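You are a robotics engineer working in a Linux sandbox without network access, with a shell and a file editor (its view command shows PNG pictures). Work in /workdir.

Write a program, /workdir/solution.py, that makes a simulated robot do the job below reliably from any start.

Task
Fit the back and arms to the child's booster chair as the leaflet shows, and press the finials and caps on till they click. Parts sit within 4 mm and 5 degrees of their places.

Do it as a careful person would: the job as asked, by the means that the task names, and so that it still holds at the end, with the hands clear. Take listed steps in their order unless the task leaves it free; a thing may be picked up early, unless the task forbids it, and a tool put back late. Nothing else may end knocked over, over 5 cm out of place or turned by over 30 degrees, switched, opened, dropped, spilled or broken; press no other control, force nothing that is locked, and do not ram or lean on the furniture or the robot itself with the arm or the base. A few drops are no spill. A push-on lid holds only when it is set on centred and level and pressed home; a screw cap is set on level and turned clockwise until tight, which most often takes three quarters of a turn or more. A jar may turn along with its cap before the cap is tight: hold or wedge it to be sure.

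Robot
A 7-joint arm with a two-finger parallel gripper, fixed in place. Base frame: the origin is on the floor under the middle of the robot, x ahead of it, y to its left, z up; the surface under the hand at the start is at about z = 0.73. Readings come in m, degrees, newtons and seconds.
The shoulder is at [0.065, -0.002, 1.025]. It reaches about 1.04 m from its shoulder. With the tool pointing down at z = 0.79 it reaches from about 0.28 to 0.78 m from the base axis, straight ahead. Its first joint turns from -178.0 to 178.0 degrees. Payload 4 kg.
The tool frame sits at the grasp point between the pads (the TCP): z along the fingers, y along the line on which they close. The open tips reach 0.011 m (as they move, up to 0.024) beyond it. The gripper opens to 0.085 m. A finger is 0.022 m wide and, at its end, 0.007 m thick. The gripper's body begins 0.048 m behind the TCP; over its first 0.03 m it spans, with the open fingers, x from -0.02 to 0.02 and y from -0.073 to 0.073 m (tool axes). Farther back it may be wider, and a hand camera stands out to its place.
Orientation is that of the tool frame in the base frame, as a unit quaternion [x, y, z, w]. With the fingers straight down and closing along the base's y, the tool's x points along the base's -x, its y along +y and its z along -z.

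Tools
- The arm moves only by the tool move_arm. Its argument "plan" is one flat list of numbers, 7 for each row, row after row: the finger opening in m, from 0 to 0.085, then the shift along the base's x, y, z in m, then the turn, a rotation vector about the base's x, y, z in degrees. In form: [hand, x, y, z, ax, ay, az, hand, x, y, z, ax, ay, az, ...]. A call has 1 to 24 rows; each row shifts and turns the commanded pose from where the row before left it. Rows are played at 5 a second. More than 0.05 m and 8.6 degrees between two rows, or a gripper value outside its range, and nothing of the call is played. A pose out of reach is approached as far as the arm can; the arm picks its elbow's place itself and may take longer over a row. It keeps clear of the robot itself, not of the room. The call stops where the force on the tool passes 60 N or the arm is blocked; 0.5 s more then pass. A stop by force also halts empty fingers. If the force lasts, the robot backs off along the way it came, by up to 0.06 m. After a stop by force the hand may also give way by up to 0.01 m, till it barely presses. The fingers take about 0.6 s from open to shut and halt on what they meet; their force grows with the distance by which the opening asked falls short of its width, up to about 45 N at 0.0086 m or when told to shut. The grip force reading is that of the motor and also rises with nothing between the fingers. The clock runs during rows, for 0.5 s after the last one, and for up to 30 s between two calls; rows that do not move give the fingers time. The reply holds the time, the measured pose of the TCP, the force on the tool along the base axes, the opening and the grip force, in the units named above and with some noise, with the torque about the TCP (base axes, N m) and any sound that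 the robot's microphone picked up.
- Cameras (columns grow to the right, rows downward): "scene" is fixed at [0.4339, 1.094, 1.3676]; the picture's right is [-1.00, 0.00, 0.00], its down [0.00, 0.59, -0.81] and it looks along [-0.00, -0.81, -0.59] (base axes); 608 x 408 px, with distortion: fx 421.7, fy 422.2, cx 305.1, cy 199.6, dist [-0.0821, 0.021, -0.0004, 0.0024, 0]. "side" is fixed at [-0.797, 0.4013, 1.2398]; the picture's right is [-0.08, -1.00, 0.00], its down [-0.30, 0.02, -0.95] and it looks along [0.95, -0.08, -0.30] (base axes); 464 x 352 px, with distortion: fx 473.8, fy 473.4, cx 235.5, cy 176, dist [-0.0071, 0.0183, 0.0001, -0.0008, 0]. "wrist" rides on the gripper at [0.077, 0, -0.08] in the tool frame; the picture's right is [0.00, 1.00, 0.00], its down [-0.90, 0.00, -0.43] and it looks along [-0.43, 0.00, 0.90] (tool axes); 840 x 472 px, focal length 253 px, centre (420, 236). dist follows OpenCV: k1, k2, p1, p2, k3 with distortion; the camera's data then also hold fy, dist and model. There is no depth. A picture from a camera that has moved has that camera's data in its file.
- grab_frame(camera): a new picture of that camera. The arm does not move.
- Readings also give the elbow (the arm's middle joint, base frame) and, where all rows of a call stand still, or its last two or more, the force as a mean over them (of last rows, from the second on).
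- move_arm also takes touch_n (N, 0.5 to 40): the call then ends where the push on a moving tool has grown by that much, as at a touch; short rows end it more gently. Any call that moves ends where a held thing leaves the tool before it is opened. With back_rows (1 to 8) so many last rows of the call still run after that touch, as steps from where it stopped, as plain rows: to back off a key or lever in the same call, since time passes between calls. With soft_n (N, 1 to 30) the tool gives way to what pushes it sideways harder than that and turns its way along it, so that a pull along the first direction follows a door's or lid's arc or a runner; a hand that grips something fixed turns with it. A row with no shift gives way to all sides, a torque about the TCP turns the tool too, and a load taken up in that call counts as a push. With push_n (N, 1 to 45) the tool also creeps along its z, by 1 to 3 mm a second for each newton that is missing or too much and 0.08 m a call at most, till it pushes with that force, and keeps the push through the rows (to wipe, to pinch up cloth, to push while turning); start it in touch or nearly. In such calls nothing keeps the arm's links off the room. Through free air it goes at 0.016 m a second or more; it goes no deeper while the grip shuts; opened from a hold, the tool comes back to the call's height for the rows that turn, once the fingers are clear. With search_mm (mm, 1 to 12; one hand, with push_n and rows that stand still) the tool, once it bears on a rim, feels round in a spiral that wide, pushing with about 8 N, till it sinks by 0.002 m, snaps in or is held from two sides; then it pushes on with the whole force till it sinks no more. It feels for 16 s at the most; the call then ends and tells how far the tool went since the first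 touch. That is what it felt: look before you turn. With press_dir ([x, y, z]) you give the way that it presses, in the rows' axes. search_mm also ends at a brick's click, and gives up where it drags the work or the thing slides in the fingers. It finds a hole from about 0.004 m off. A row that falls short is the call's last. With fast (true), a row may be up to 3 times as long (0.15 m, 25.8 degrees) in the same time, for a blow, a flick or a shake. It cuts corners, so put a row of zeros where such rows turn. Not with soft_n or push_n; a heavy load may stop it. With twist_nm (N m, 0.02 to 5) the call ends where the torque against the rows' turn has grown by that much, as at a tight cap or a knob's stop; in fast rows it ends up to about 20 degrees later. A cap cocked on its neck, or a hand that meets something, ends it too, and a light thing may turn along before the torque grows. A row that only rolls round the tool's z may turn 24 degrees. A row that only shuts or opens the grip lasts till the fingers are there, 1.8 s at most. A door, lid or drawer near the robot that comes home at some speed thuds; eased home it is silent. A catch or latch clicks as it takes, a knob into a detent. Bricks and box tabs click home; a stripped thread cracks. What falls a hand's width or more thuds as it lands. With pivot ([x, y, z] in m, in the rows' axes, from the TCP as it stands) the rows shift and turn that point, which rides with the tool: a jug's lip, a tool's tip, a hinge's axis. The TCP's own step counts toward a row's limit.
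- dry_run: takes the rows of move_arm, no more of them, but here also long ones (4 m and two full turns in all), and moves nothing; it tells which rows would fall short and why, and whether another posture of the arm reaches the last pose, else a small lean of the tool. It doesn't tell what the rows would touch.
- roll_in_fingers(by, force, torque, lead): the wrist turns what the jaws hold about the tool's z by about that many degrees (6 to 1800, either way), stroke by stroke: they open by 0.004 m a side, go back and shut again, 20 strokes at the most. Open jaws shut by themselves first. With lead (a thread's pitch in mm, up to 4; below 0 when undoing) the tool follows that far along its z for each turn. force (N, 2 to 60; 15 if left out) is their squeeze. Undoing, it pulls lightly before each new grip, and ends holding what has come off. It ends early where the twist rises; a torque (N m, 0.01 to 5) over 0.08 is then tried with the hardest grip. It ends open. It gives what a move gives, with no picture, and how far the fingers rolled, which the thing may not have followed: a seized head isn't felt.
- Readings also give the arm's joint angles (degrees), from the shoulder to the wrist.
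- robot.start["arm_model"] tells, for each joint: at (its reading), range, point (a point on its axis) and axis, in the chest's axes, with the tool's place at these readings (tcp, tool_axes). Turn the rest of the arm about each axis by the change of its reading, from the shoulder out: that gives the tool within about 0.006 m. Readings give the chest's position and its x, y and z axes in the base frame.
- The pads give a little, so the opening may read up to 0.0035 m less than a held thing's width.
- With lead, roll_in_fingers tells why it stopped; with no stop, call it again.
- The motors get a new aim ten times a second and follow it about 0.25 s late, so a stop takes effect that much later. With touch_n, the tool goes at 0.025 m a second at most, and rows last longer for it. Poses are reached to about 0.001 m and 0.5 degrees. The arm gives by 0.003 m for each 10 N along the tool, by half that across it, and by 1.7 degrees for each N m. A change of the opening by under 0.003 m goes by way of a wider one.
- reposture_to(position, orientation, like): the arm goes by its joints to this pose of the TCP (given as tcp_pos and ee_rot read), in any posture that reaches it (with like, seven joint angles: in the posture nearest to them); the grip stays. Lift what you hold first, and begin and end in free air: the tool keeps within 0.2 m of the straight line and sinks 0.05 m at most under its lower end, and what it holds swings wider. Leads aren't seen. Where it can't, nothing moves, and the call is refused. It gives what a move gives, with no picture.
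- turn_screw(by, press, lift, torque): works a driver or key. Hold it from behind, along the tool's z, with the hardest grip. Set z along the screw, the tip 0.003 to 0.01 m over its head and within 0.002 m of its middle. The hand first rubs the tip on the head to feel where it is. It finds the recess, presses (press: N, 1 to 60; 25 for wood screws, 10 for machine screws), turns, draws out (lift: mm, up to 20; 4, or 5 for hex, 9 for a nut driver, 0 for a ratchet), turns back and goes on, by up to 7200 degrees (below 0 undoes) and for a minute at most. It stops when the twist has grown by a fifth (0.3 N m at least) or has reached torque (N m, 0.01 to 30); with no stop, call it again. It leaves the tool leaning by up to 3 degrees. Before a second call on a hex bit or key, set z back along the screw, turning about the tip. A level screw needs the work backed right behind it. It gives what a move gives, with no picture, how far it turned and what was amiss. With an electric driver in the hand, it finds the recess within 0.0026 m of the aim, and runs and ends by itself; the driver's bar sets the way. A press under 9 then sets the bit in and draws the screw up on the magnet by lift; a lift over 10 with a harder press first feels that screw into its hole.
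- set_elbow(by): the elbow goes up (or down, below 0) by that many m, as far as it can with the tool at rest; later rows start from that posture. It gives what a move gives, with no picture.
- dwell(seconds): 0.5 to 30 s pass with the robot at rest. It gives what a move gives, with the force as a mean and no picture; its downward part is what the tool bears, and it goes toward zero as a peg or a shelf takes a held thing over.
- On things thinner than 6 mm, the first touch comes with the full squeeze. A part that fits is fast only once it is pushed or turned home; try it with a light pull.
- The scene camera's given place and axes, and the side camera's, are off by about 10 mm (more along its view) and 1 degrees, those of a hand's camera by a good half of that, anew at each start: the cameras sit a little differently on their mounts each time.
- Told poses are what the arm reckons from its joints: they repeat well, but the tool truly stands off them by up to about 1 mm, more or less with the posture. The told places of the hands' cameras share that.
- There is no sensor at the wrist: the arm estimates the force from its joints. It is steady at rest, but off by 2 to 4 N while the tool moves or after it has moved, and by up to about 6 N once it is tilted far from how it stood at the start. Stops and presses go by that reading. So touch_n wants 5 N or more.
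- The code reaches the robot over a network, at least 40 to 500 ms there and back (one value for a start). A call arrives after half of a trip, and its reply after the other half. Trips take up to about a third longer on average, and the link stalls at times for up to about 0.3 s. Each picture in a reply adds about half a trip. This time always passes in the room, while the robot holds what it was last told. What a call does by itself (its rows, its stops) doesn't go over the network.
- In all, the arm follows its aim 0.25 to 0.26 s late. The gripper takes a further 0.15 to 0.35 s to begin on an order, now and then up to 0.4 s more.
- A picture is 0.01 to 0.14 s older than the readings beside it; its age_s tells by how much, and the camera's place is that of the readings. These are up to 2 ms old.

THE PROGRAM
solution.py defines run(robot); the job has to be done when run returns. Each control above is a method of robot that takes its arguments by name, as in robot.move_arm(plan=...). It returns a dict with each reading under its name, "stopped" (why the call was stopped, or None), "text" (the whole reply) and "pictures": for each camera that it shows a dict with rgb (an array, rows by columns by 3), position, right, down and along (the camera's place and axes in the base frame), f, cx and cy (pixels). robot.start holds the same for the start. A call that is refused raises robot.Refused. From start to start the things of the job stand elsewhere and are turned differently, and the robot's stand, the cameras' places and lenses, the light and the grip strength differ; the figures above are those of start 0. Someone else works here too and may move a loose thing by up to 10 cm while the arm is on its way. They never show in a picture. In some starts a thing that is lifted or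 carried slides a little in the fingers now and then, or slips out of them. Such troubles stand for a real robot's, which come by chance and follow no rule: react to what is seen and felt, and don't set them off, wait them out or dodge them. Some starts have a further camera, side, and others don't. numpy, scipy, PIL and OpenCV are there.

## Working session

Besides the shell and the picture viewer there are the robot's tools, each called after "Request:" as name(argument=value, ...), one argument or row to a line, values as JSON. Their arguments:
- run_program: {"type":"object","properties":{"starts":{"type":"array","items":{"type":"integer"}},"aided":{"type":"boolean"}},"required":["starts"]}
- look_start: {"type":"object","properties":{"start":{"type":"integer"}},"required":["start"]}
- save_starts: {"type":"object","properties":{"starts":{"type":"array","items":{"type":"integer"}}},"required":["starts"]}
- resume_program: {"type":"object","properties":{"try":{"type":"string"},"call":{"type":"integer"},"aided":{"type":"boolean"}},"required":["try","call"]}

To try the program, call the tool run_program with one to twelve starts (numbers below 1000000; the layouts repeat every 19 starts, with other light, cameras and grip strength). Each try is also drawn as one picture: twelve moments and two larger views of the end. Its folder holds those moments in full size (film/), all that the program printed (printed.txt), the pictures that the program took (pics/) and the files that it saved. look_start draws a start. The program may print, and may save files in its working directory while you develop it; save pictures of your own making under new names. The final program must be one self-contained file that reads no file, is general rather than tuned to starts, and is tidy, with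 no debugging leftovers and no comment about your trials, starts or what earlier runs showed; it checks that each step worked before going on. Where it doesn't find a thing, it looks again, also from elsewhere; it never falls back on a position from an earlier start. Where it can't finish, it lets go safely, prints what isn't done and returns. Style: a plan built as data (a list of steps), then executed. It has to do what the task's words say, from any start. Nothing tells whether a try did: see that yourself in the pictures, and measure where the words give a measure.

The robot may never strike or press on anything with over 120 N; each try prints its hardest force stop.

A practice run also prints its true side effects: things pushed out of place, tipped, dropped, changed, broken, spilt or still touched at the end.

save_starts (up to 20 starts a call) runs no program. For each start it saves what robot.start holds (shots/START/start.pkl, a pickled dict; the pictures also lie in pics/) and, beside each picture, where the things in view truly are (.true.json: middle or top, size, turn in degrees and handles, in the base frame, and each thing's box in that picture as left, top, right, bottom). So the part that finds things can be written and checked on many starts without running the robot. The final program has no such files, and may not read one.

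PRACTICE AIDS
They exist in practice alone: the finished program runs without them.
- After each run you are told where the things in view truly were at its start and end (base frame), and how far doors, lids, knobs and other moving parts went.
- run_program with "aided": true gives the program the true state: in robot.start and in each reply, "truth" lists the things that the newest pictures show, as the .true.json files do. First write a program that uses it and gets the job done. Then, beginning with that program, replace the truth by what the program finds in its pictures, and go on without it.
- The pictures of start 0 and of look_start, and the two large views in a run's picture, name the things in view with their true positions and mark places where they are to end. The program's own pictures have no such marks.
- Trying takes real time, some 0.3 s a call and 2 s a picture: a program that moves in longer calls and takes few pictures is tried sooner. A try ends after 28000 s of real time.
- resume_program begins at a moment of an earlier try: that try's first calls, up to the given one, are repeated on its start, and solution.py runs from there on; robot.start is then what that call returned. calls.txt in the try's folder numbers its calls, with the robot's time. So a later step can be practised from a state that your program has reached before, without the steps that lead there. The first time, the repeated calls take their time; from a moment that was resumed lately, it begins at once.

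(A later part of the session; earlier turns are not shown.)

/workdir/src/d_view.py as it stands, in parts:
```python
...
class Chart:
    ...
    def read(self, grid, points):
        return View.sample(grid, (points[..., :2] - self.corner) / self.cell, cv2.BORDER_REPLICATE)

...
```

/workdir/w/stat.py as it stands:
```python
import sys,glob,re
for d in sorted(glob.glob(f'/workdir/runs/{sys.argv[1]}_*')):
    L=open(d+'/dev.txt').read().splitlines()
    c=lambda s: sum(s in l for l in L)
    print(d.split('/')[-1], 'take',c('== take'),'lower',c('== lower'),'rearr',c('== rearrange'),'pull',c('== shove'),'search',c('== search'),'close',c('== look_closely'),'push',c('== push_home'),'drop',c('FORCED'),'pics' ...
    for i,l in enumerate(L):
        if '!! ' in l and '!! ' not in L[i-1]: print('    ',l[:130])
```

Request:
run_program(
  starts=[223,224,225,226,227,228,229,230],
  aided=true,
)

```text
start 223: the program ran to its end; ended at 524 s after 345 calls; force stops 0; side effects: none; picture: runs/046_start223/film.png
truly, at the start (base frame, m): booster chair seat middle [0.401, 0.404, 0.759], turned -44.0 degrees; chair back post middle [0.69, 0.325, 0.844], turned -54.0 degrees; chair back post middle [0.662, 0.364, 0.844], turned -54.0 degrees; chair arm post middle [0.528, 0.208, 0.795], turned -54.0 degrees; chair arm post middle [0.5, 0.247, 0.795], turned -54.0 degrees; chair spindle middle [0.65, 0.296, 0.826], turned -54.0 degrees; chair spindle middle [0.622, 0.335, 0.826], turned -54.0 degrees; chair spindle middle [0.609, 0.267, 0.826], turned -54.0 degrees; chair spindle middle [0.581, 0.306, 0.826], turned -54.0 degrees; chair spindle middle [0.569, 0.237, 0.826], turned -54.0 degrees; chair armrest middle [0.259, 0.576, 0.736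], turned 134.0 degrees; chair armrest middle [0.438, 0.659, 0.736], turned -133.0 degrees; red crest rail middle [0.637, 0.171, 0.747], turned -134.0 degrees; red chair finial middle [0.42, 0.158, 0.741], turned 175.0 degrees; red chair finial middle [0.131, 0.439, 0.741], turned 173.0 degrees; dark armrest cap middle [0.485, 0.075, 0.738], turned -179.0 degrees
truly, at the end (base frame, m): booster chair seat middle [0.401, 0.404, 0.759], turned -44.0 degrees; chair back post middle [0.543, 0.395, 0.864], turned -29.0 degrees; chair back post middle [0.388, 0.545, 0.864], turned -14.0 degrees; chair arm post middle [0.438, 0.287, 0.815], turned -45.0 degrees; chair arm post middle [0.283, 0.437, 0.815], turned -14.0 degrees; chair spindle middle [0.517, 0.42, 0.846], turned 31.0 degrees; chair spindle middle [0.414, 0.52, 0.846], turned -90.0 degrees; chair spindle middle [0.465, 0.47, 0.846], turned -29.0 degrees; chair spindle middle [0.491, 0.445, 0.846], turned -104.0 degrees; chair spindle middle [0.439, 0.495, 0.846], turned 30.0 degrees; chair armrest middle [0.33, 0.486, 0.857], turned -44.0 degrees; chair armrest middle [0.485, 0.335, 0.857], turned -44.0 degrees; red crest rail middle [0.465, 0.47, 0.943], turned -44.0 degrees; red chair finial middle [0.543, 0.395, 0.971], turned 175.0 degrees; red chair finial middle [0.388, 0.545, 0.971], turned 160.0 degrees; dark armrest cap middle [0.283, 0.437, 0.872], turned -133.0 degrees
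finished 523.5

start 224: the program ran to its end; ended at 677 s after 350 calls; force stops 0; side effects: none; picture: runs/046_start224/film.png
truly, at the start (base frame, m): booster chair seat middle [0.462, 0.543, 0.759], turned -139.0 degrees; chair back post middle [0.642, 0.373, 0.844], turned -47.0 degrees; chair back post middle [0.61, 0.408, 0.844], turned -47.0 degrees; chair arm post middle [0.495, 0.237, 0.795], turned -47.0 degrees; chair arm post middle [0.463, 0.273, 0.795], turned -47.0 degrees; chair spindle middle [0.606, 0.339, 0.826], turned -47.0 degrees; chair spindle middle [0.573, 0.374, 0.826], turned -47.0 degrees; chair spindle middle [0.569, 0.305, 0.826], turned -47.0 degrees; chair spindle middle [0.536, 0.34, 0.826], turned -47.0 degrees; chair spindle middle [0.532, 0.271, 0.826], turned -47.0 degrees; chair armrest middle [0.406, 0.773, 0.736], turned -45.0 degrees; chair armrest middle [0.237, 0.639, 0.736], turned 133.0 degrees; red crest rail middle [0.644, 0.238, 0.747], turned 47.0 degrees; red chair finial middle [0.275, 0.589, 0.741], turned -86.0 degrees; red chair finial middle [0.357, 0.396, 0.741], turned 96.0 degrees; dark armrest cap middle [0.375, 0.268, 0.738], turned -69.0 degrees
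truly, at the end (base frame, m): booster chair seat middle [0.368, 0.472, 0.759], turned -138.0 degrees; chair back post middle [0.348, 0.331, 0.864], turned -34.0 degrees; chair back post middle [0.509, 0.475, 0.864], turned -34.0 degrees; chair arm post middle [0.41, 0.587, 0.815], turned -17.0 degrees; chair arm post middle [0.248, 0.443, 0.815], turned -4.0 degrees; chair spindle middle [0.606, 0.339, 0.826], turned -47.0 degrees; chair spindle middle [0.573, 0.374, 0.826], turned -47.0 degrees; chair spindle middle [0.569, 0.305, 0.826], turned -47.0 degrees; chair spindle middle [0.536, 0.34, 0.826], turned -47.0 degrees; chair spindle middle [0.532, 0.271, 0.826], turned -47.0 degrees; chair armrest middle [0.455, 0.537, 0.857], turned -138.0 degrees; chair armrest middle [0.441, 0.509, 0.803], turned -154.0 degrees; red crest rail middle [0.644, 0.238, 0.747], turned 47.0 degrees; red chair finial middle [0.134, 0.651, 0.741], turned -107.0 degrees; red chair finial middle [0.098, 0.603, 0.741], turned 123.0 degrees; dark armrest cap middle [0.375, 0.268, 0.738], turned -69.0 degrees
Trying to fit the armrest at -108 mm: forced drop.
Trying to fit the armrest at 108 mm: no armrest was found.
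Trying to fit the armrest at 108 mm: the seat was not found.
Trying to fit the armrest at 108 mm: the seat was not found.
Trying to fit the armrest at 108 mm: the seat was not found.
GAVE UP at step 8 677.1

start 225: the program ran to its end; ended at 707 s after 374 calls; force stops 0; side effects: booster block tipped; picture: runs/046_start225/film.png
truly, at the start (base frame, m): booster chair seat middle [0.506, 0.364, 0.759], turned -47.0 degrees; chair back post middle [0.725, 0.26, 0.844], turned -43.0 degrees; chair back post middle [0.69, 0.292, 0.844], turned -43.0 degrees; chair arm post middle [0.589, 0.113, 0.795], turned -43.0 degrees; chair arm post middle [0.553, 0.146, 0.795], turned -43.0 degrees; chair spindle middle [0.691, 0.223, 0.826], turned -43.0 degrees; chair spindle middle [0.656, 0.256, 0.826], turned -43.0 degrees; chair spindle middle [0.657, 0.186, 0.826], turned -43.0 degrees; chair spindle middle [0.621, 0.219, 0.826], turned -43.0 degrees; chair spindle middle [0.623, 0.15, 0.826], turned -43.0 degrees; chair armrest middle [0.528, 0.698, 0.736], turned -46.0 degrees; chair armrest middle [0.641, 0.537, 0.736], turned -148.0 degrees; red crest rail middle [0.711, 0.119, 0.747], turned -138.0 degrees; red chair finial middle [0.301, 0.508, 0.741], turned -84.0 degrees; red chair finial middle [0.363, 0.289, 0.741], turned -1.0 degrees; dark armrest cap middle [0.468, 0.153, 0.738], turned -90.0 degrees
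truly, at the end (base frame, m): booster chair seat middle [0.474, 0.368, 0.759], turned -48.0 degrees; chair back post middle [0.615, 0.349, 0.864], turned -37.0 degrees; chair back post middle [0.471, 0.51, 0.864], turned -36.0 degrees; chair arm post middle [0.503, 0.249, 0.815], turned -34.0 degrees; chair arm post middle [0.359, 0.41, 0.815], turned -3.0 degrees; chair spindle middle [0.466, 0.671, 0.744], turned -108.0 degrees; chair spindle middle [0.495, 0.483, 0.846], turned -80.0 degrees; chair spindle middle [0.543, 0.43, 0.846], turned -16.0 degrees; chair spindle middle [0.567, 0.403, 0.846], turned -82.0 degrees; chair spindle middle [0.519, 0.457, 0.846], turned -80.0 degrees; chair armrest middle [0.409, 0.456, 0.857], turned -48.0 degrees; chair armrest middle [0.554, 0.294, 0.857], turned -48.0 degrees; red crest rail middle [0.711, 0.119, 0.747], turned -138.0 degrees; red chair finial middle [0.301, 0.508, 0.741], turned -84.0 degrees; red chair finial middle [0.311, 0.44, 0.741], turned 44.0 degrees; dark armrest cap middle [0.468, 0.153, 0.738], turned -90.0 degrees
Trying to fit the spindle at 72 mm: forced drop.
Trying to fit the spindle at 72 mm: the rack is not where it was.
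Trying to fit the spindle at 72 mm: a move ended early (stopped in row 3: the arm was blocked (forearm on something outside); the commanded pose is now the measured one).
Trying to fit the spindle at 72 mm: the rack is not where it was.
GAVE UP at step 13 706.5

start 226: the program ran to its end; ended at 1445 s after 652 calls; force stops 0; side effects: none; picture: runs/046_start226/film.png
truly, at the start (base frame, m): booster chair seat middle [0.687, 0.089, 0.759], turned -171.0 degrees; chair back post middle [0.716, -0.145, 0.844], turned -89.0 degrees; chair back post middle [0.715, -0.097, 0.844], turned -89.0 degrees; chair arm post middle [0.516, -0.149, 0.795], turned -89.0 degrees; chair arm post middle [0.515, -0.101, 0.795], turned -89.0 degrees; chair spindle middle [0.666, -0.146, 0.826], turned -89.0 degrees; chair spindle middle [0.665, -0.098, 0.826], turned -89.0 degrees; chair spindle middle [0.616, -0.147, 0.826], turned -89.0 degrees; chair spindle middle [0.615, -0.099, 0.826], turned -89.0 degrees; chair spindle middle [0.566, -0.148, 0.826], turned -89.0 degrees; chair armrest middle [0.62, 0.267, 0.736], turned -96.0 degrees; chair armrest middle [0.717, 0.348, 0.736], turned 80.0 degrees; red crest rail middle [0.582, -0.227, 0.747], turned 2.0 degrees; red chair finial middle [0.557, 0.388, 0.741], turned -176.0 degrees; red chair finial middle [0.469, 0.067, 0.741], turned 132.0 degrees; dark armrest cap middle [0.392, 0.105, 0.738], turned -171.0 degrees
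truly, at the end (base frame, m): booster chair seat middle [0.595, 0.072, 0.759], turned -170.0 degrees; chair back post middle [0.504, -0.037, 0.864], turned -28.0 degrees; chair back post middle [0.717, 0.0, 0.864], turned -121.0 degrees; chair arm post middle [0.691, 0.148, 0.815], turned -65.0 degrees; chair arm post middle [0.478, 0.11, 0.815], turned -50.0 degrees; chair spindle middle [0.54, -0.031, 0.846], turned -95.0 degrees; chair spindle middle [0.681, -0.006, 0.846], turned -81.0 degrees; chair spindle middle [0.611, -0.019, 0.846], turned -10.0 degrees; chair spindle middle [0.575, -0.025, 0.846], turned -93.0 degrees; chair spindle middle [0.646, -0.013, 0.846], turned -80.0 degrees; chair armrest middle [0.703, 0.081, 0.857], turned -170.0 degrees; chair armrest middle [0.49, 0.044, 0.857], turned -170.0 degrees; red crest rail middle [0.611, -0.019, 0.943], turned 10.0 degrees; red chair finial middle [0.716, 0.037, 0.874], turned 135.0 degrees; red chair finial middle [0.717, 0.0, 0.971], turned 177.0 degrees; dark armrest cap middle [0.392, 0.105, 0.738], turned -171.0 degrees
Trying to fit the back post at -108 mm: forced drop.
Trying to fit the back post at -108 mm: the part slipped out of the fingers.
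Trying to fit the back post at 108 mm: forced drop.
Trying to fit the spindle at 0 mm: forced drop.
Trying to fit the finial at -108 mm: forced drop.
Trying to fit the finial at 108 mm: no finial was found.
Trying to fit the finial at 108 mm: no finial was found.
Trying to fit the finial at 108 mm: no finial was found.
Trying to fit the finial at 108 mm: no finial was found.
GAVE UP at step 16 1445.0

start 227: the program ran to its end; ended at 746 s after 405 calls; force stops 0; side effects: none; picture: runs/046_start227/film.png
truly, at the start (base frame, m): booster chair seat middle [0.376, 0.498, 0.759], turned -44.0 degrees; chair back post middle [0.587, 0.385, 0.844], turned -49.0 degrees; chair back post middle [0.555, 0.421, 0.844], turned -49.0 degrees; chair arm post middle [0.437, 0.252, 0.795], turned -49.0 degrees; chair arm post middle [0.405, 0.288, 0.795], turned -49.0 degrees; chair spindle middle [0.55, 0.352, 0.826], turned -49.0 degrees; chair spindle middle [0.518, 0.388, 0.826], turned -49.0 degrees; chair spindle middle [0.512, 0.318, 0.826], turned -49.0 degrees; chair spindle middle [0.48, 0.354, 0.826], turned -49.0 degrees; chair spindle middle [0.475, 0.285, 0.826], turned -49.0 degrees; chair armrest middle [0.373, 0.739, 0.736], turned -144.0 degrees; chair armrest middle [0.195, 0.638, 0.736], turned 145.0 degrees; red crest rail middle [0.603, 0.278, 0.747], turned 43.0 degrees; red chair finial middle [0.19, 0.426, 0.741], turned -147.0 degrees; red chair finial middle [0.337, 0.279, 0.741], turned 161.0 degrees; dark armrest cap middle [0.394, 0.222, 0.738], turned 43.0 degrees
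truly, at the end (base frame, m): booster chair seat middle [0.359, 0.479, 0.759], turned -43.0 degrees; chair back post middle [0.5, 0.472, 0.864], turned -30.0 degrees; chair back post middle [0.343, 0.62, 0.864], turned -14.0 degrees; chair arm post middle [0.397, 0.363, 0.815], turned -30.0 degrees; chair arm post middle [0.24, 0.511, 0.815], turned -13.0 degrees; chair spindle middle [0.396, 0.571, 0.846], turned 31.0 degrees; chair spindle middle [0.448, 0.521, 0.846], turned 17.0 degrees; chair spindle middle [0.474, 0.496, 0.846], turned 177.0 degrees; chair spindle middle [0.37, 0.595, 0.846], turned 31.0 degrees; chair spindle middle [0.422, 0.546, 0.846], turned -29.0 degrees; chair armrest middle [0.444, 0.412, 0.857], turned -43.0 degrees; chair armrest middle [0.287, 0.561, 0.857], turned -44.0 degrees; red crest rail middle [0.422, 0.546, 0.943], turned 137.0 degrees; red chair finial middle [0.343, 0.62, 0.971], turned -101.0 degrees; red chair finial middle [0.5, 0.472, 0.971], turned -153.0 degrees; dark armrest cap middle [0.24, 0.511, 0.872], turned 89.0 degrees
Trying to fit the spindle at 72 mm: forced drop.
finished 745.5

start 228: the program ran to its end; ended at 680 s after 360 calls; force stops 0; side effects: booster arm0 is still touched; picture: runs/046_start228/film.png
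truly, at the start (base frame, m): booster chair seat middle [0.449, 0.43, 0.759], turned -40.0 degrees; chair back post middle [0.659, 0.289, 0.844], turned -44.0 degrees; chair back post middle [0.624, 0.322, 0.844], turned -44.0 degrees; chair arm post middle [0.52, 0.145, 0.795], turned -44.0 degrees; chair arm post middle [0.485, 0.178, 0.795], turned -44.0 degrees; chair spindle middle [0.624, 0.253, 0.826], turned -44.0 degrees; chair spindle middle [0.59, 0.286, 0.826], turned -44.0 degrees; chair spindle middle [0.589, 0.217, 0.826], turned -44.0 degrees; chair spindle middle [0.555, 0.25, 0.826], turned -44.0 degrees; chair spindle middle [0.555, 0.181, 0.826], turned -44.0 degrees; chair armrest middle [0.374, 0.622, 0.736], turned -45.0 degrees; chair armrest middle [0.254, 0.598, 0.736], turned -35.0 degrees; red crest rail middle [0.716, 0.211, 0.747], turned -137.0 degrees; red chair finial middle [0.393, 0.157, 0.741], turned 110.0 degrees; red chair finial middle [0.114, 0.45, 0.741], turned 40.0 degrees; dark armrest cap middle [0.254, 0.502, 0.738], turned 113.0 degrees
truly, at the end (base frame, m): booster chair seat middle [0.428, 0.353, 0.759], turned -47.0 degrees; chair back post middle [0.569, 0.336, 0.864], turned -44.0 degrees; chair back post middle [0.425, 0.493, 0.864], turned -39.0 degrees; chair arm post middle [0.312, 0.393, 0.815], turned -14.0 degrees; chair arm post middle [0.459, 0.234, 0.815], turned -33.0 degrees; chair spindle middle [0.624, 0.253, 0.826], turned -44.0 degrees; chair spindle middle [0.59, 0.286, 0.826], turned -44.0 degrees; chair spindle middle [0.589, 0.217, 0.826], turned -44.0 degrees; chair spindle middle [0.555, 0.25, 0.826], turned -44.0 degrees; chair spindle middle [0.555, 0.181, 0.826], turned -44.0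 degrees; chair armrest middle [0.347, 0.47, 0.851], turned -73.0 degrees; chair armrest middle [0.263, 0.488, 0.761], turned 31.0 degrees; red crest rail middle [0.716, 0.211, 0.747], turned -137.0 degrees; red chair finial middle [0.393, 0.157, 0.741], turned 110.0 degrees; red chair finial middle [0.114, 0.45, 0.741], turned 40.0 degrees; dark armrest cap middle [0.254, 0.502, 0.738], turned 113.0 degrees
Trying to fit the armrest at -108 mm: forced drop.
Trying to fit the armrest at 108 mm: there is no clear way.
Trying to fit the armrest at 108 mm: the armrest is not where it was.
Trying to fit the armrest at 108 mm: the hand met something on its way to the armrest.
Trying to fit the armrest at 108 mm: there is no clear way.
GAVE UP at step 8 680.1

start 229: the program ran to its end; ended at 608 s after 356 calls; force stops 0; side effects: none; picture: runs/046_start229/film.png
truly, at the start (base frame, m): booster chair seat middle [0.391, 0.461, 0.759], turned -136.0 degrees; chair back post middle [0.549, 0.321, 0.844], turned -37.0 degrees; chair back post middle [0.51, 0.35, 0.844], turned -37.0 degrees; chair arm post middle [0.429, 0.161, 0.795], turned -37.0 degrees; chair arm post middle [0.39, 0.19, 0.795], turned -37.0 degrees; chair spindle middle [0.519, 0.281, 0.826], turned -37.0 degrees; chair spindle middle [0.48, 0.31, 0.826], turned -37.0 degrees; chair spindle middle [0.489, 0.241, 0.826], turned -37.0 degrees; chair spindle middle [0.45, 0.27, 0.826], turned -37.0 degrees; chair spindle middle [0.459, 0.201, 0.826], turned -37.0 degrees; chair armrest middle [0.305, 0.717, 0.736], turned -48.0 degrees; chair armrest middle [0.142, 0.62, 0.736], turned 33.0 degrees; red crest rail middle [0.586, 0.223, 0.747], turned 46.0 degrees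; red chair finial middle [0.265, 0.283, 0.741], turned -27.0 degrees; red chair finial middle [0.196, 0.418, 0.741], turned 69.0 degrees; dark armrest cap middle [0.25, 0.331, 0.738], turned -41.0 degrees
truly, at the end (base frame, m): booster chair seat middle [0.391, 0.461, 0.759], turned -136.0 degrees; chair back post middle [0.377, 0.32, 0.864], turned -33.0 degrees; chair back post middle [0.533, 0.47, 0.864], turned -34.0 degrees; chair arm post middle [0.428, 0.577, 0.815], turned -1.0 degrees; chair arm post middle [0.273, 0.427, 0.815], turned 0.0 degrees; chair spindle middle [0.429, 0.369, 0.846], turned -1.0 degrees; chair spindle middle [0.455, 0.394, 0.846], turned -31.0 degrees; chair spindle middle [0.403, 0.344, 0.846], turned 12.0 degrees; chair spindle middle [0.507, 0.444, 0.846], turned -46.0 degrees; chair spindle middle [0.481, 0.419, 0.846], turned -1.0 degrees; chair armrest middle [0.321, 0.378, 0.857], turned -136.0 degrees; chair armrest middle [0.476, 0.528, 0.857], turned -136.0 degrees; red crest rail middle [0.455, 0.395, 0.942], turned 44.0 degrees; red chair finial middle [0.533, 0.47, 0.971], turned -119.0 degrees; red chair finial middle [0.377, 0.32, 0.971], turned 67.0 degrees; dark armrest cap middle [0.273, 0.427, 0.872], turned -147.0 degrees
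finished 607.6

start 230: the program ran to its end; ended at 391 s after 232 calls; force stops 0; side effects: none; picture: runs/046_start230/film.png
truly, at the start (base frame, m): booster chair seat middle [0.34, 0.482, 0.759], turned -45.0 degrees; chair back post middle [0.574, 0.41, 0.844], turned -44.0 degrees; chair back post middle [0.54, 0.443, 0.844], turned -44.0 degrees; chair arm post middle [0.435, 0.266, 0.795], turned -44.0 degrees; chair arm post middle [0.401, 0.3, 0.795], turned -44.0 degrees; chair spindle middle [0.539, 0.374, 0.826], turned -44.0 degrees; chair spindle middle [0.505, 0.407, 0.826], turned -44.0 degrees; chair spindle middle [0.505, 0.338, 0.826], turned -44.0 degrees; chair spindle middle [0.47, 0.371, 0.826], turned -44.0 degrees; chair spindle middle [0.47, 0.302, 0.826], turned -44.0 degrees; chair armrest middle [0.325, 0.713, 0.736], turned -52.0 degrees; chair armrest middle [0.255, 0.757, 0.736], turned -47.0 degrees; red crest rail middle [0.596, 0.294, 0.747], turned 59.0 degrees; red chair finial middle [0.192, 0.58, 0.741], turned 86.0 degrees; red chair finial middle [0.277, 0.279, 0.741], turned -107.0 degrees; dark armrest cap middle [0.434, 0.638, 0.738], turned -125.0 degrees
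truly, at the end (base frame, m): booster chair seat middle [0.34, 0.482, 0.759], turned -45.0 degrees; chair back post middle [0.482, 0.47, 0.864], turned -35.0 degrees; chair back post middle [0.333, 0.623, 0.864], turned -13.0 degrees; chair arm post middle [0.376, 0.364, 0.815], turned -34.0 degrees; chair arm post middle [0.223, 0.517, 0.815], turned -34.0 degrees; chair spindle middle [0.539, 0.374, 0.826], turned -44.0 degrees; chair spindle middle [0.505, 0.407, 0.826], turned -44.0 degrees; chair spindle middle [0.505, 0.338, 0.826], turned -44.0 degrees; chair spindle middle [0.47, 0.371, 0.826], turned -44.0 degrees; chair spindle middle [0.47, 0.302, 0.826], turned -44.0 degrees; chair armrest middle [0.405, 0.628, 0.893], turned 94.0 degrees; chair armrest middle [0.255, 0.757, 0.736], turned -47.0 degrees; red crest rail middle [0.596, 0.294, 0.747], turned 59.0 degrees; red chair finial middle [0.192, 0.58, 0.741], turned 86.0 degrees; red chair finial middle [0.277, 0.279, 0.741], turned -107.0 degrees; dark armrest cap middle [0.434, 0.638, 0.738], turned -125.0 degrees
Trying to fit the armrest at -108 mm: the part slipped out of the fingers.
Trying to fit the armrest at -108 mm: the armrest has swung too far in the fingers.
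Trying to fit the armrest at -108 mm: the part slipped out of the fingers.
Trying to fit the armrest at -108 mm: a move ended early (out of reach, approached as far as the arm can).
GAVE UP at step 7 390.9
```

```bash
cd /workdir; python3 w/stat.py 046 | cut -c1-140 | grep -v "take [0-9]* lower" | head -5; awk '/== fit .state [0-9]*. armrest/{f=1} f' runs/046_start230/dev.txt | grep -v "PIC\|fit chair" | grep -v "gap 0.0 elb" | cut -c1-175 | head -75
```

```text
     [130 234.3] !!  set_down forced drop
     [220 409.5] !!  fit no armrest was found
     [266 503.6] !!  search the seat was not found
     [305 583.6] !!  search the seat was not found
     [348 671.1] !!  search the seat was not found
[ 86 133.6] == fit (state 31) armrest 
[ 86 133.6] == take (state 32) cost 3.0 armrest 0 None
[ 87 138.4]   move 17  [0.7576 0.8211] [ 70 -31  20   0] F [0.2, 0.2, 1.9] T [-0.03, 0.11, 0.11] gap 45.0 elb 0
[ 88 138.4]     fit armrest 1 sup 0.77 ends 0.62 n 156 [ 0.2  0.3  0.   0.   0.  -0.3] lean 0.0
[ 89 139.3]   move 1  [0.7582 0.8167] [ 70 -32  20   0] F [0.6, 0.8, 1.4] T [-0.03, 0.01, 0.07] gap 45.0 elb 0
[ 90 142.4]   move 13 {'touch_n': 9.0} [0.7582 0.7567] [ 70 -32  20   0] F [0.3, -0.2, 2.0] T [0.02, 0.12, 0.03] gap 45.0 elb 2
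[ 91 142.4]     fit armrest 1 sup 0.89 ends 0.69 n 126 [-0.1 -0.3  0.   0.   0.   0.1] lean 0.0
[ 91 142.4]     fit armrest 1 sup 0.89 ends 0.69 n 126 [-0.1 -0.3  0.   0.   0.   0.1] lean 0.0
[ 92 144.5]   move 1  [0.7581 0.7566] [ 70 -32  20   0] F [0.1, 0.9, 1.5] T [-0.03, 0.15, -0.06] gap 30.1 elb 2
[ 93 145.8] !!  take the part slipped out of the fingers
[ 93 145.8] !!  fit the part slipped out of the fingers
[ 93 145.8] == recover (state 33)
[ 94 146.9]   move 1  [0.7586 0.797 ] [ 70 -32  20   0] F [1.6, -0.1, 0.0] T [-0.01, 0.21, 0.07] gap 18.0 elb 0
[ 95 148.5]   move 5  [0.7581 0.8867] [ 70 -32  20   0] F [-1.0, 1.6, 0.9] T [-0.17, -0.19, -0.04] gap 18.0 elb -1
[ 95 148.5] == search (state 34)
[105 160.9]     find_rack True
[105 160.9] == look_closely (state 35) armrest
[117 182.8]     find_fallen None
[126 197.8]     find_rack True
[126 197.8]     find_fallen armrest [0.145 0.866 0.739] lean 8 None TRUE e155 t0
[126 197.8] == look_closely (state 36) armrest
[133 221.4]     find_fallen None
[143 235.6]     find_rack True
[143 235.6]     find_fallen armrest [0.381 0.784 0.735] lean 0 None TRUE e1 t0
[143 235.6] == look_closely (state 37) armrest
[151 264.1]     find_fallen armrest [0.381 0.783 0.735] lean 0 None TRUE e2 t0
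[151 264.1] == fit (state 38) armrest 
[151 264.1] == take (state 39) cost 2.9 armrest 0 None
[152 271.1]   move 11  [0.8271 0.8211] [ 68 -27  30   0] F [0.9, 1.1, 1.9] T [-0.22, 0.25, 0.15] gap 45.0 elb 39
[153 271.1]     fit armrest 1 sup 0.82 ends 0.72 n 159 [ 1.1  0.4 -0.  -0.   0.  -0.1] lean 0.1
[154 272.8]   move 1  [0.8279 0.8185] [ 68 -27  30   0] F [0.7, 0.7, 0.7] T [-0.08, 0.09, 0.13] gap 45.0 elb 38
[155 275.9]   move 13 {'touch_n': 9.0} [0.8282 0.7577] [ 68 -27  30   0] F [1.0, 1.3, 2.1] T [-0.16, 0.08, 0.08] gap 45.0 elb 41
[156 275.9]     fit armrest 1 sup 0.76 ends 0.60 n 144 [-0.9 -0.1  0.   0.  -0.   0.2] lean 0.1
[156 275.9]     fit armrest 1 sup 0.76 ends 0.60 n 144 [-0.9 -0.1  0.   0.  -0.   0.2] lean 0.1
[157 277.8]   move 1  [0.8281 0.7575] [ 68 -27  30   0] F [1.0, 1.3, 2.1] T [-0.18, 0.06, 0.12] gap 30.1 elb 41
[158 279.1]   move 3  [0.8279 0.797 ] [ 68 -27  30   0] F [-1.1, 0.0, 1.1] T [-0.07, -0.1, 0.0] gap 30.1 elb 39
[158 279.1] == set_down (state 40) cost 2.9 armrest 0 seat
[159 282.7]   move 12  [0.5808 1.0162] [ 71 -26  30   0] F [-0.1, 1.0, 1.8] T [-0.17, 0.08, -0.11] gap 30.1 elb 42
[159 282.7] == lower (state 41) seat 
[160 282.7]     held armrest sup 0.71 ends 0.60 n 124 pads [ 0.8 -0.3 -0. ] origin [-1.2 -0.3  0.4] [-0.  -5.3  0.1] lean 5.4 z 0.9873
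[160 282.7]        true-held [-0.8  0.9  3.1] tilt 4
[161 285.3]   move 9 {'touch_n': 9.0} [0.5819 1.0044] [ 70 -25  35   0] F [-0.9, 0.9, 2.5] T [-0.41, 0.12, -0.01] gap 30.1 elb 40
[162 285.3]     held armrest sup 0.69 ends 0.61 n 126 pads [ 0.  -0.2  0.4] origin [ 0.1 -0.2  0.4] [-0.   0.2  0. ] lean 0.3 z 0.9772
[162 285.3]        true-held [-0.8  1.4  2. ] tilt 1
[163 289.4]   move 16 {'touch_n': 9.0} [0.5806 0.9637] [ 70 -25  35   0] F [0.7, -0.7, 2.4] T [-0.2, 0.29, 0.33] gap 30.1 elb 44
[164 289.4]     held armrest sup 0.69 ends 0.60 n 107 pads [ 0.   1.6 -0. ] origin [-1.8  1.5  0.2] [ 0.3 -4.8 -0.7] lean 4.7 z 0.9353
[164 289.4]        true-held [-1.6  0.5  3.9] tilt 3
[165 293.1]   move 11 {'touch_n': 15.0} [0.5799 1.0029] [ 71 -26  40   0] F [-0.1, 1.1, 0.6] T [-0.24, 0.08, -0.18] gap 30.1 elb 23
[166 293.1]     held armrest sup 0.65 ends 0.63 n 114 pads [-0.3  0.2 -0.3] origin [-0.3  0.2 -0.3] [-0.   0.2  0. ] lean 0.3 z 0.9765
[166 293.1]        true-held [-1.5  0.1  4.4] tilt 2
[167 297.1]   move 16 {'touch_n': 9.0} [0.5802 0.963 ] [ 71 -26  40   0] F [1.8, 0.8, 1.8] T [-0.29, 0.32, 0.24] gap 30.1 elb 33
[168 297.1]     held armrest sup 0.61 ends 0.45 n 107 pads [ 0.3 -0.3 -0. ] origin [ 0.3 -0.3 -0. ] [ 0.  -0.1 -0.1] lean 0.6 z 0.9368
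[168 297.1]        true-held [-2.  -0.2  4.5] tilt 2
[169 299.6]   move 8 {'touch_n': 9.0} [0.5802 0.9456] [ 71 -26  40   0] F [0.4, -0.1, 1.1] T [-0.18, 0.25, 0.05] gap 30.1 elb 41
[170 299.6]     held armrest sup 0.64 ends 0.38 n 106 pads [-0.2 -0.1  0.1] origin [-0.3 -0.   0.1] [-0.1 -0.1  0.3] lean 0.1 z 0.9191
[170 299.6]        true-held [-1.2  0.4  4.2] tilt 2
[171 302.4]   move 9 {'touch_n': 9.0} [0.5815 0.9253] [ 70 -26  40   0] F [0.1, 0.5, 1.1] T [-0.27, 0.18, 0.11] gap 30.1 elb 47
[172 302.4]     held armrest sup 0.69 ends 0.56 n 102 pads [ 0.1 -0.8  0.1] origin [ 0.  -0.7  0.1] [-0.  -0.2  0.1] lean 0.3 z 0.8988
[172 302.4]        true-held [-1.8  0.2  4.6] tilt 2
[173 305.1]   move 9 {'touch_n': 9.0} [0.5803 0.9066] [ 71 -26  40   0] F [0.6, 1.5, 0.4] T [-0.28, 0.04, 0.1] gap 30.1 elb 58
[174 305.1]     held armrest sup 0.68 ends 0.48 n 102 pads [ 0.1  0.9 -0.3] origin [ 0.3  0.8 -0.3] [ 0.1  0.5 -0.2] lean 0.6 z 0.8806
[174 305.1]        true-held [-1.4 -0.2  4.7] tilt 2
[175 307.4]   move 7 {'touch_n': 9.0} [0.5814 0.8933] [ 70 -27  40   0] F [1.6, -0.3, 1.5] T [-0.07, 0.36, 0.14] gap 30.1 elb 70
[176 307.4]     held armrest sup 0.66 ends 0.68 n 102 pads [ 0.  -0.4  0.5] origin [-0.2 -0.3  0.5] [-0.1 -0.6  0.2] lean 0.4 z 0.8666
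[176 307.4]        true-held [-2.2 -0.3  4. ] tilt 2
[177 310.1]   move 10 {'touch_n': 9.0} [0.5806 0.883 ] [ 70 -26  41   0] F [0.2, 0.4, 2.2] T [-0.25, 0.17, 0.07] gap 30.1 elb 92 stopped in row 9: TOUCH; the commanded pose no
[178 310.1]     held armrest sup 0.71 ends 0.67 n 99 pads [ 0.3  0.2 -0.1] origin [-0.4  0.2 -0. ] [ 0.1 -2.  -0.2] lean 1.7 z 0.8564
[178 310.1]        true-held [-2.2 -0.5  4.9] tilt 0
[179 313.3]   move 4 {'touch_n': 15.0} [0.5802 0.8929] [ 71 -26  42   0] F [1.6, 0.7, -0.4] T [-0.12, 0.02, 0.04] gap 30.1 elb 118
[180 313.3]     held armrest sup 0.62 ends 0.64 n 102 pads [-0.2 -0.4 -0. ] origin [-0.1 -0.4 -0. ] [-0.1  0.2  0.3] lean 0.0 z 0.8669
[180 313.3]        true-held [-2.2  0.2  4.4] tilt 2
[181 315.8]   move 10 {'touch_n': 9.0} [0.5819 0.8834] [ 70 -26  42   0] F [-0.6, -0.6, 2.8] T [-0.18, 0.27, 0.08] gap 30.1 elb 126 stopped in row 9: TOUCH; the commanded pose
[182 315.8]     held armrest sup 0.70 ends 0.55 n 96 pads [ 0.6  0.4 -0.1] origin [-0.4  0.3 -0.1] [ 0.1 -2.5 -0.2] lean 2.3 z 0.8573
[182 315.8]        true-held [-2.4  0.1  4.8] tilt 1
[183 317.3]   move 3 {'touch_n': 15.0} [0.5802 0.8931] [ 70 -26  45   0] F [0.9, 0.0, 1.5] T [-0.13, 0.2, 0.07] gap 30.1 elb 144
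```

View /workdir/runs/046_start230/film.png

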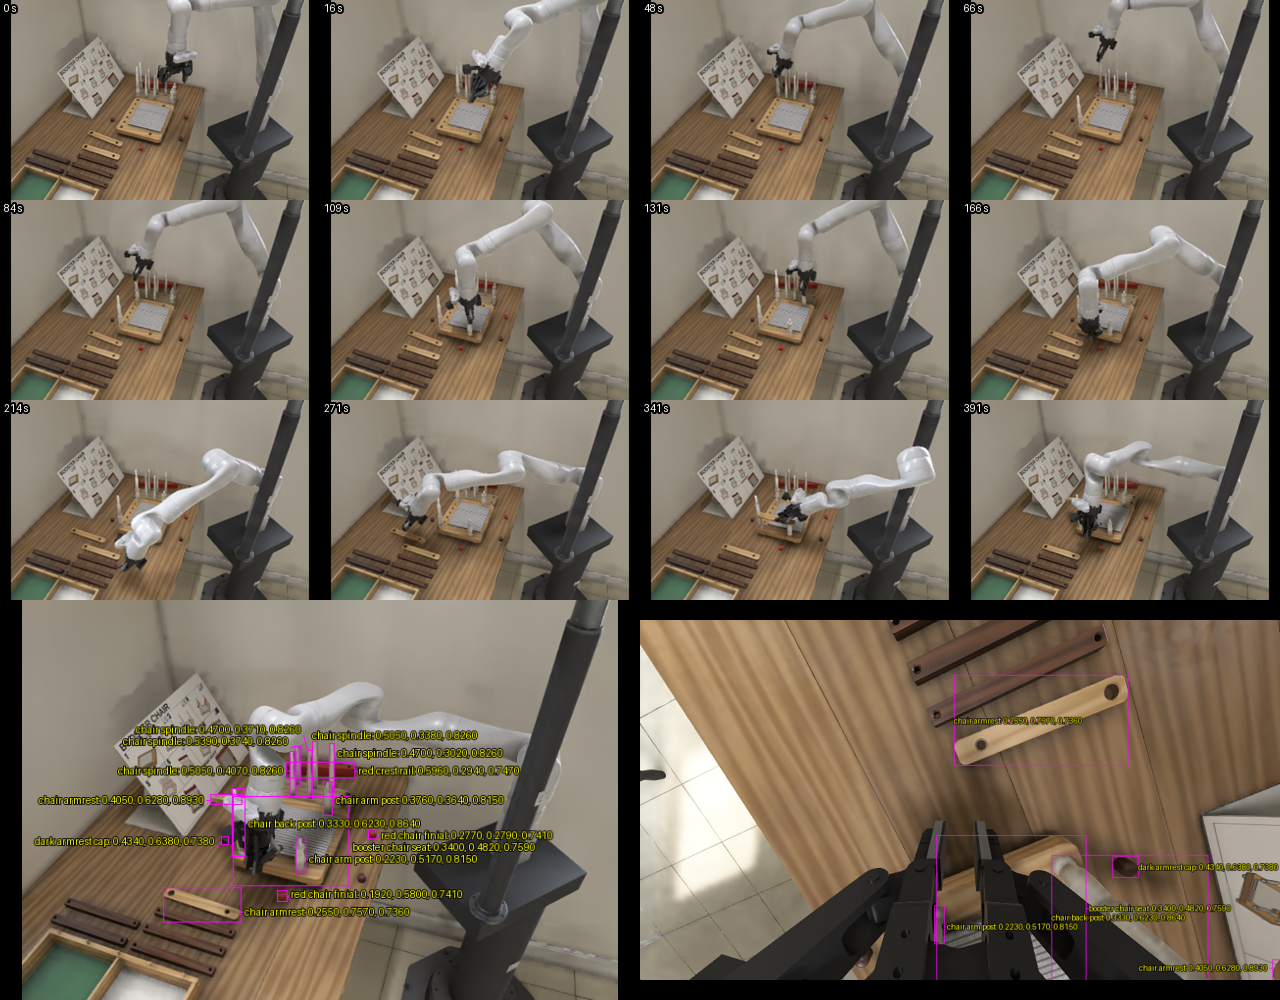

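```bash
cd /workdir; cat > w/bars.py <<'EOF'
import glob,re,numpy as np
for kind in ('armrest','crest rail'):
  Z=[];N=[]
  for f in sorted(glob.glob('/workdir/runs/0[3-9]*/dev.txt')):
    S=open(f).read().split('== lower')[1:]
    for s in S:
        s=s.split('\n',1)[1].split('== ')[0]
        h=re.findall(r'held '+kind+r' sup (\S+) .* lean (\S+) z (\S+)\n.*true-held \[(.*?)\] tilt (\S+)',s)
        if not h: continue
        v=np.array([[float(x) for x in a[3].split()] for a in h]); Z.append(v[0]); N.append(len(h))
        if abs(v[0,2])>2.5 or len(h)>(10 if kind=='armrest' else 6): print(f.split('/')[3],kind,len(h),'first',v[0],h[0][:2],h[0][4],'last',v[-1],h[-1][1:3],h[-1][4])
  print(kind,len(Z),np.percentile(Z,[2,10,50,90,98],axis=0).round(1).tolist(),np.bincount(N))
EOF
python3 w/bars.py | cut -c1-200; awk '/^\[183/{f=1} f' runs/046_start230/dev.txt | grep  "==\|!!\|TOUCH\|true-held" | cut -c1-120 | tail -n +8 | head -40
```

```text
030_start114 armrest 14 first [ 0.8 -0.6  0.4] ('0.85', '5.4') 3 last [-0.1 -0.2  1.5] ('0.9', '0.8526') 0
030_start116 armrest 26 first [ 0.8  1.  -4.1] ('0.89', '2.4') 0 last [ 1.1 -3.5 -5.8] ('4.9', '0.8463') 0
030_start129 armrest 31 first [-2.4 -0.6  3.3] ('0.80', '4.9') 0 last [-3.6  1.7  0.4] ('0.3', '0.8648') 5
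030_start129 armrest 31 first [-2.3  0.7  1.7] ('0.86', '3.4') 0 last [-5.4  3.6  3.4] ('1.3', '0.8754') 8
030_start131 armrest 12 first [ 0.9  0.3 -0. ] ('0.69', '0.2') 0 last [ 2.2  0.6 -2.6] ('0.2', '0.8498') 2
031_start139 armrest 16 first [ 0.8  1.6 -0.9] ('0.74', '0.1') 0 last [-0.3  0.3 -0.7] ('0.2', '0.8506') 0
033_start153 armrest 30 first [55.6  0.2 -1.6] ('0.32', '1.8') 0 last [ 37.4   0.5 -39.1] ('1.7', '0.8878') 14
033_start153 armrest 30 first [48.8  0.1  1.2] ('0.34', '1.3') 0 last [ 37.9   0.3 -31. ] ('0.3', '0.8762') 3
033_start153 armrest 30 first [44.8 -0.5  0.2] ('0.34', '0.5') 0 last [ 37.2   0.3 -23.7] ('0.6', '0.8759') 2
033_start153 armrest 30 first [-40.5  -1.   -6.5] ('0.45', '0.2') 0 last [-36.7   0.2 -19.8] ('1.1', '0.8747') 0
033_start160 armrest 14 first [0.4 2.2 1.8] ('0.77', '2.1') 0 last [ 0.2  0.9 -0.2] ('0.3', '0.8510') 0
035_start172 armrest 12 first [0.5 0.4 1.5] ('0.75', '1.4') 0 last [ 1.1  0.5 -1.3] ('0.6', '0.8515') 1
036_start183 armrest 8 first [-0.7  1.1  3.9] ('0.76', '0.2') 3 last [-0.7  0.9  2.9] ('0.6', '0.8541') 0
036_start183 armrest 12 first [ 0.8 -0.4  1. ] ('0.66', '2.7') 1 last [ 0.3 -1.3 -0.1] ('0.7', '0.8510') 0
042_start196 armrest 26 first [-53.7  -0.5 -23.5] ('0.36', '3.4') 1 last [-45.8   0.4 -36.7] ('0.7', '0.8507') 38
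043_start198 armrest 14 first [ 0.9 -0.4  2.1] ('0.78', '2.1') 2 last [ 1.2 -0.7  2. ] ('1.8', '0.8526') 0
043_start210 armrest 8 first [ 0.7 -0.9 -2.7] ('0.83', '3.1') 0 last [ 0.1 -0.6  0.1] ('0.6', '0.8512') 0
044_start217 armrest 16 first [-0.1  1.2  2.4] ('0.87', '2.1') 0 last [-0.3  0.5 -0.5] ('0.5', '0.8506') 0
046_start230 armrest 25 first [-0.8  0.9  3.1] ('0.71', '5.4') 4 last [-2.2 -1.   5.8] ('0.6', '0.8684') 1
armrest 202 [[-1.7, -1.1, -2.2], [-0.6, -0.7, -0.9], [0.3, 0.1, -0.1], [1.0, 0.8, 0.7], [1.8, 1.6, 2.2]] [  0   0   0   0   0   0   0   0 176   0   9   0   3   0   3   0   2   0
   0   0   0   0   0   0   0   1   2   0   0   0   4   2]
030_start114 crest rail 7 first [ 0.  -0.3 -1.2] ('0.99', '0.6') 0 last [-0.5 -0.1 -1.4] ('0.8', '0.9244') 0
030_start131 crest rail 7 first [ 1.2 -0.8 -1.7] ('0.93', '1.8') 0 last [ 0.5 -1.5 -2.2] ('1.7', '0.9235') 0
031_start133 crest rail 15 first [ 2.1  1.6 -1.1] ('1.00', '2.2') 1 last [ 1.5  0.8 -1.1] ('1.3', '0.9245') 0
033_start139 crest rail 13 first [ 0.2  0.1 -0.5] ('0.90', '2.4') 0 last [-0.2 -0.1 -1.5] ('1.9', '0.9242') 0
033_start154 crest rail 10 first [ 1.3  0.5 -3.2] ('0.97', '1.8') 0 last [ 1.   1.  -3.5] ('0.6', '0.9222') 0
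035_start158 crest rail 23 first [ 1.   1.  -1.4] ('0.89', '0.3') 1 last [-0.2  0.3 -0.4] ('1.3', '0.9253') 0
035_start172 crest rail 14 first [ 0.1  0.2 -3. ] ('0.96', '1.6') 0 last [-1.3  0.6 -4.1] ('2.0', '0.9215') 0
035_start179 crest rail 8 first [ 4.   1.4 -4.8] ('0.88', '0.6') 0 last [ 3.3  0.8 -4.9] ('0.8', '0.9204') 0
035_start180 crest rail 7 first [0.6 0.6 0.3] ('1.00', '1.2') 1 last [0.3 0.7 0.2] ('1.4', '0.9258') 0
042_start195 crest rail 7 first [1.4 0.2 1.5] ('0.99', '0.7') 0 last [ 0.1 -0.6  0.5] ('0.3', '0.9261') 0
042_start196 crest rail 9 first [ 0.2  0.4 -0.5] ('0.95', '2.1') 0 last [ 0.1  1.1 -1.4] ('0.2', '0.9243') 0
044_start215 crest rail 7 first [ 1.1 -0.5 -0.4] ('0.98', '2.5') 1 last [0.8 0.2 1. ] ('0.8', '0.9265') 0
046_start229 crest rail 7 first [0.5 0.2 1.2] ('0.94', '1.5') 2 last [-0.1  0.5  1.4] ('0.4', '0.9271') 0
crest rail 88 [[-1.9, -1.3, -3.1], [-1.0, -0.9, -1.6], [0.2, 0.2, 0.0], [1.5, 0.9, 1.2], [2.5, 1.4, 1.6]] [ 0  0  0  0  0 74  1  6  1  1  1  0  0  1  1  1  0  0  0  0  0  0  0  1]
[193 328.1]   move 10 {'touch_n': 9.0} [0.5795 0.8823] [ 71 -26  47   0] F [0.3, 0.1, 3.5] T [-0.23, 0.42, 0.02] gap 30.
[194 328.1]        true-held [-2.4 -0.3  6.2] tilt 1
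[196 329.7]        true-held [-2.6 -0.4  4.8] tilt 2
[197 332.1]   move 10 {'touch_n': 9.0} [0.5819 0.8823] [ 71 -26  49   0] F [-0.9, -1.1, 3.2] T [-0.27, 0.22, -0.01] gap 
[198 332.1]        true-held [-2.   0.1  5.8] tilt 1
[200 333.8]        true-held [-1.3  0.2  5.6] tilt 1
[201 336.6]   move 11 {'touch_n': 9.0} [0.5779 0.8812] [ 71 -26  50   0] F [0.6, -0.3, 1.6] T [-0.1, 0.12, 0.27] gap 30.
[202 336.6]        true-held [-2.3  0.1  5.7] tilt 0
[204 338.2]        true-held [-2.2 -0.2  5. ] tilt 1
[205 340.9]   move 11 {'touch_n': 9.0} [0.581  0.8817] [ 71 -27  51   0] F [-0.7, -0.5, 2.8] T [-0.3, 0.14, -0.02] gap 3
[206 340.9]        true-held [-2.1 -1.4  5.8] tilt 0
[208 342.5]        true-held [-2.2 -1.   5.8] tilt 1
[208 342.5] !!  lower the armrest has swung too far in the fingers
[208 342.5] !!  set_down the armrest has swung too far in the fingers
[208 342.5] !!  fit the armrest has swung too far in the fingers
[208 342.5] == recover (state 42)
[209 348.4] == set_down (state 43) cost 0.0 armrest None None
[210 351.2] !!  set_down the part slipped out of the fingers
[210 351.2] !!  recover the part slipped out of the fingers
[210 351.2] == recover (state 44)
[212 353.9] == search (state 45)
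[225 372.3] == look_closely (state 46) armrest
[230 388.8] !!  look_closely a move ended early (out of reach, approached as far as the arm can)
[230 388.8] !!  search a move ended early (out of reach, approached as far as the arm can)
[230 388.8] !!  recover a move ended early (out of reach, approached as far as the arm can)
[230 388.8] == give_up (state 47)
```

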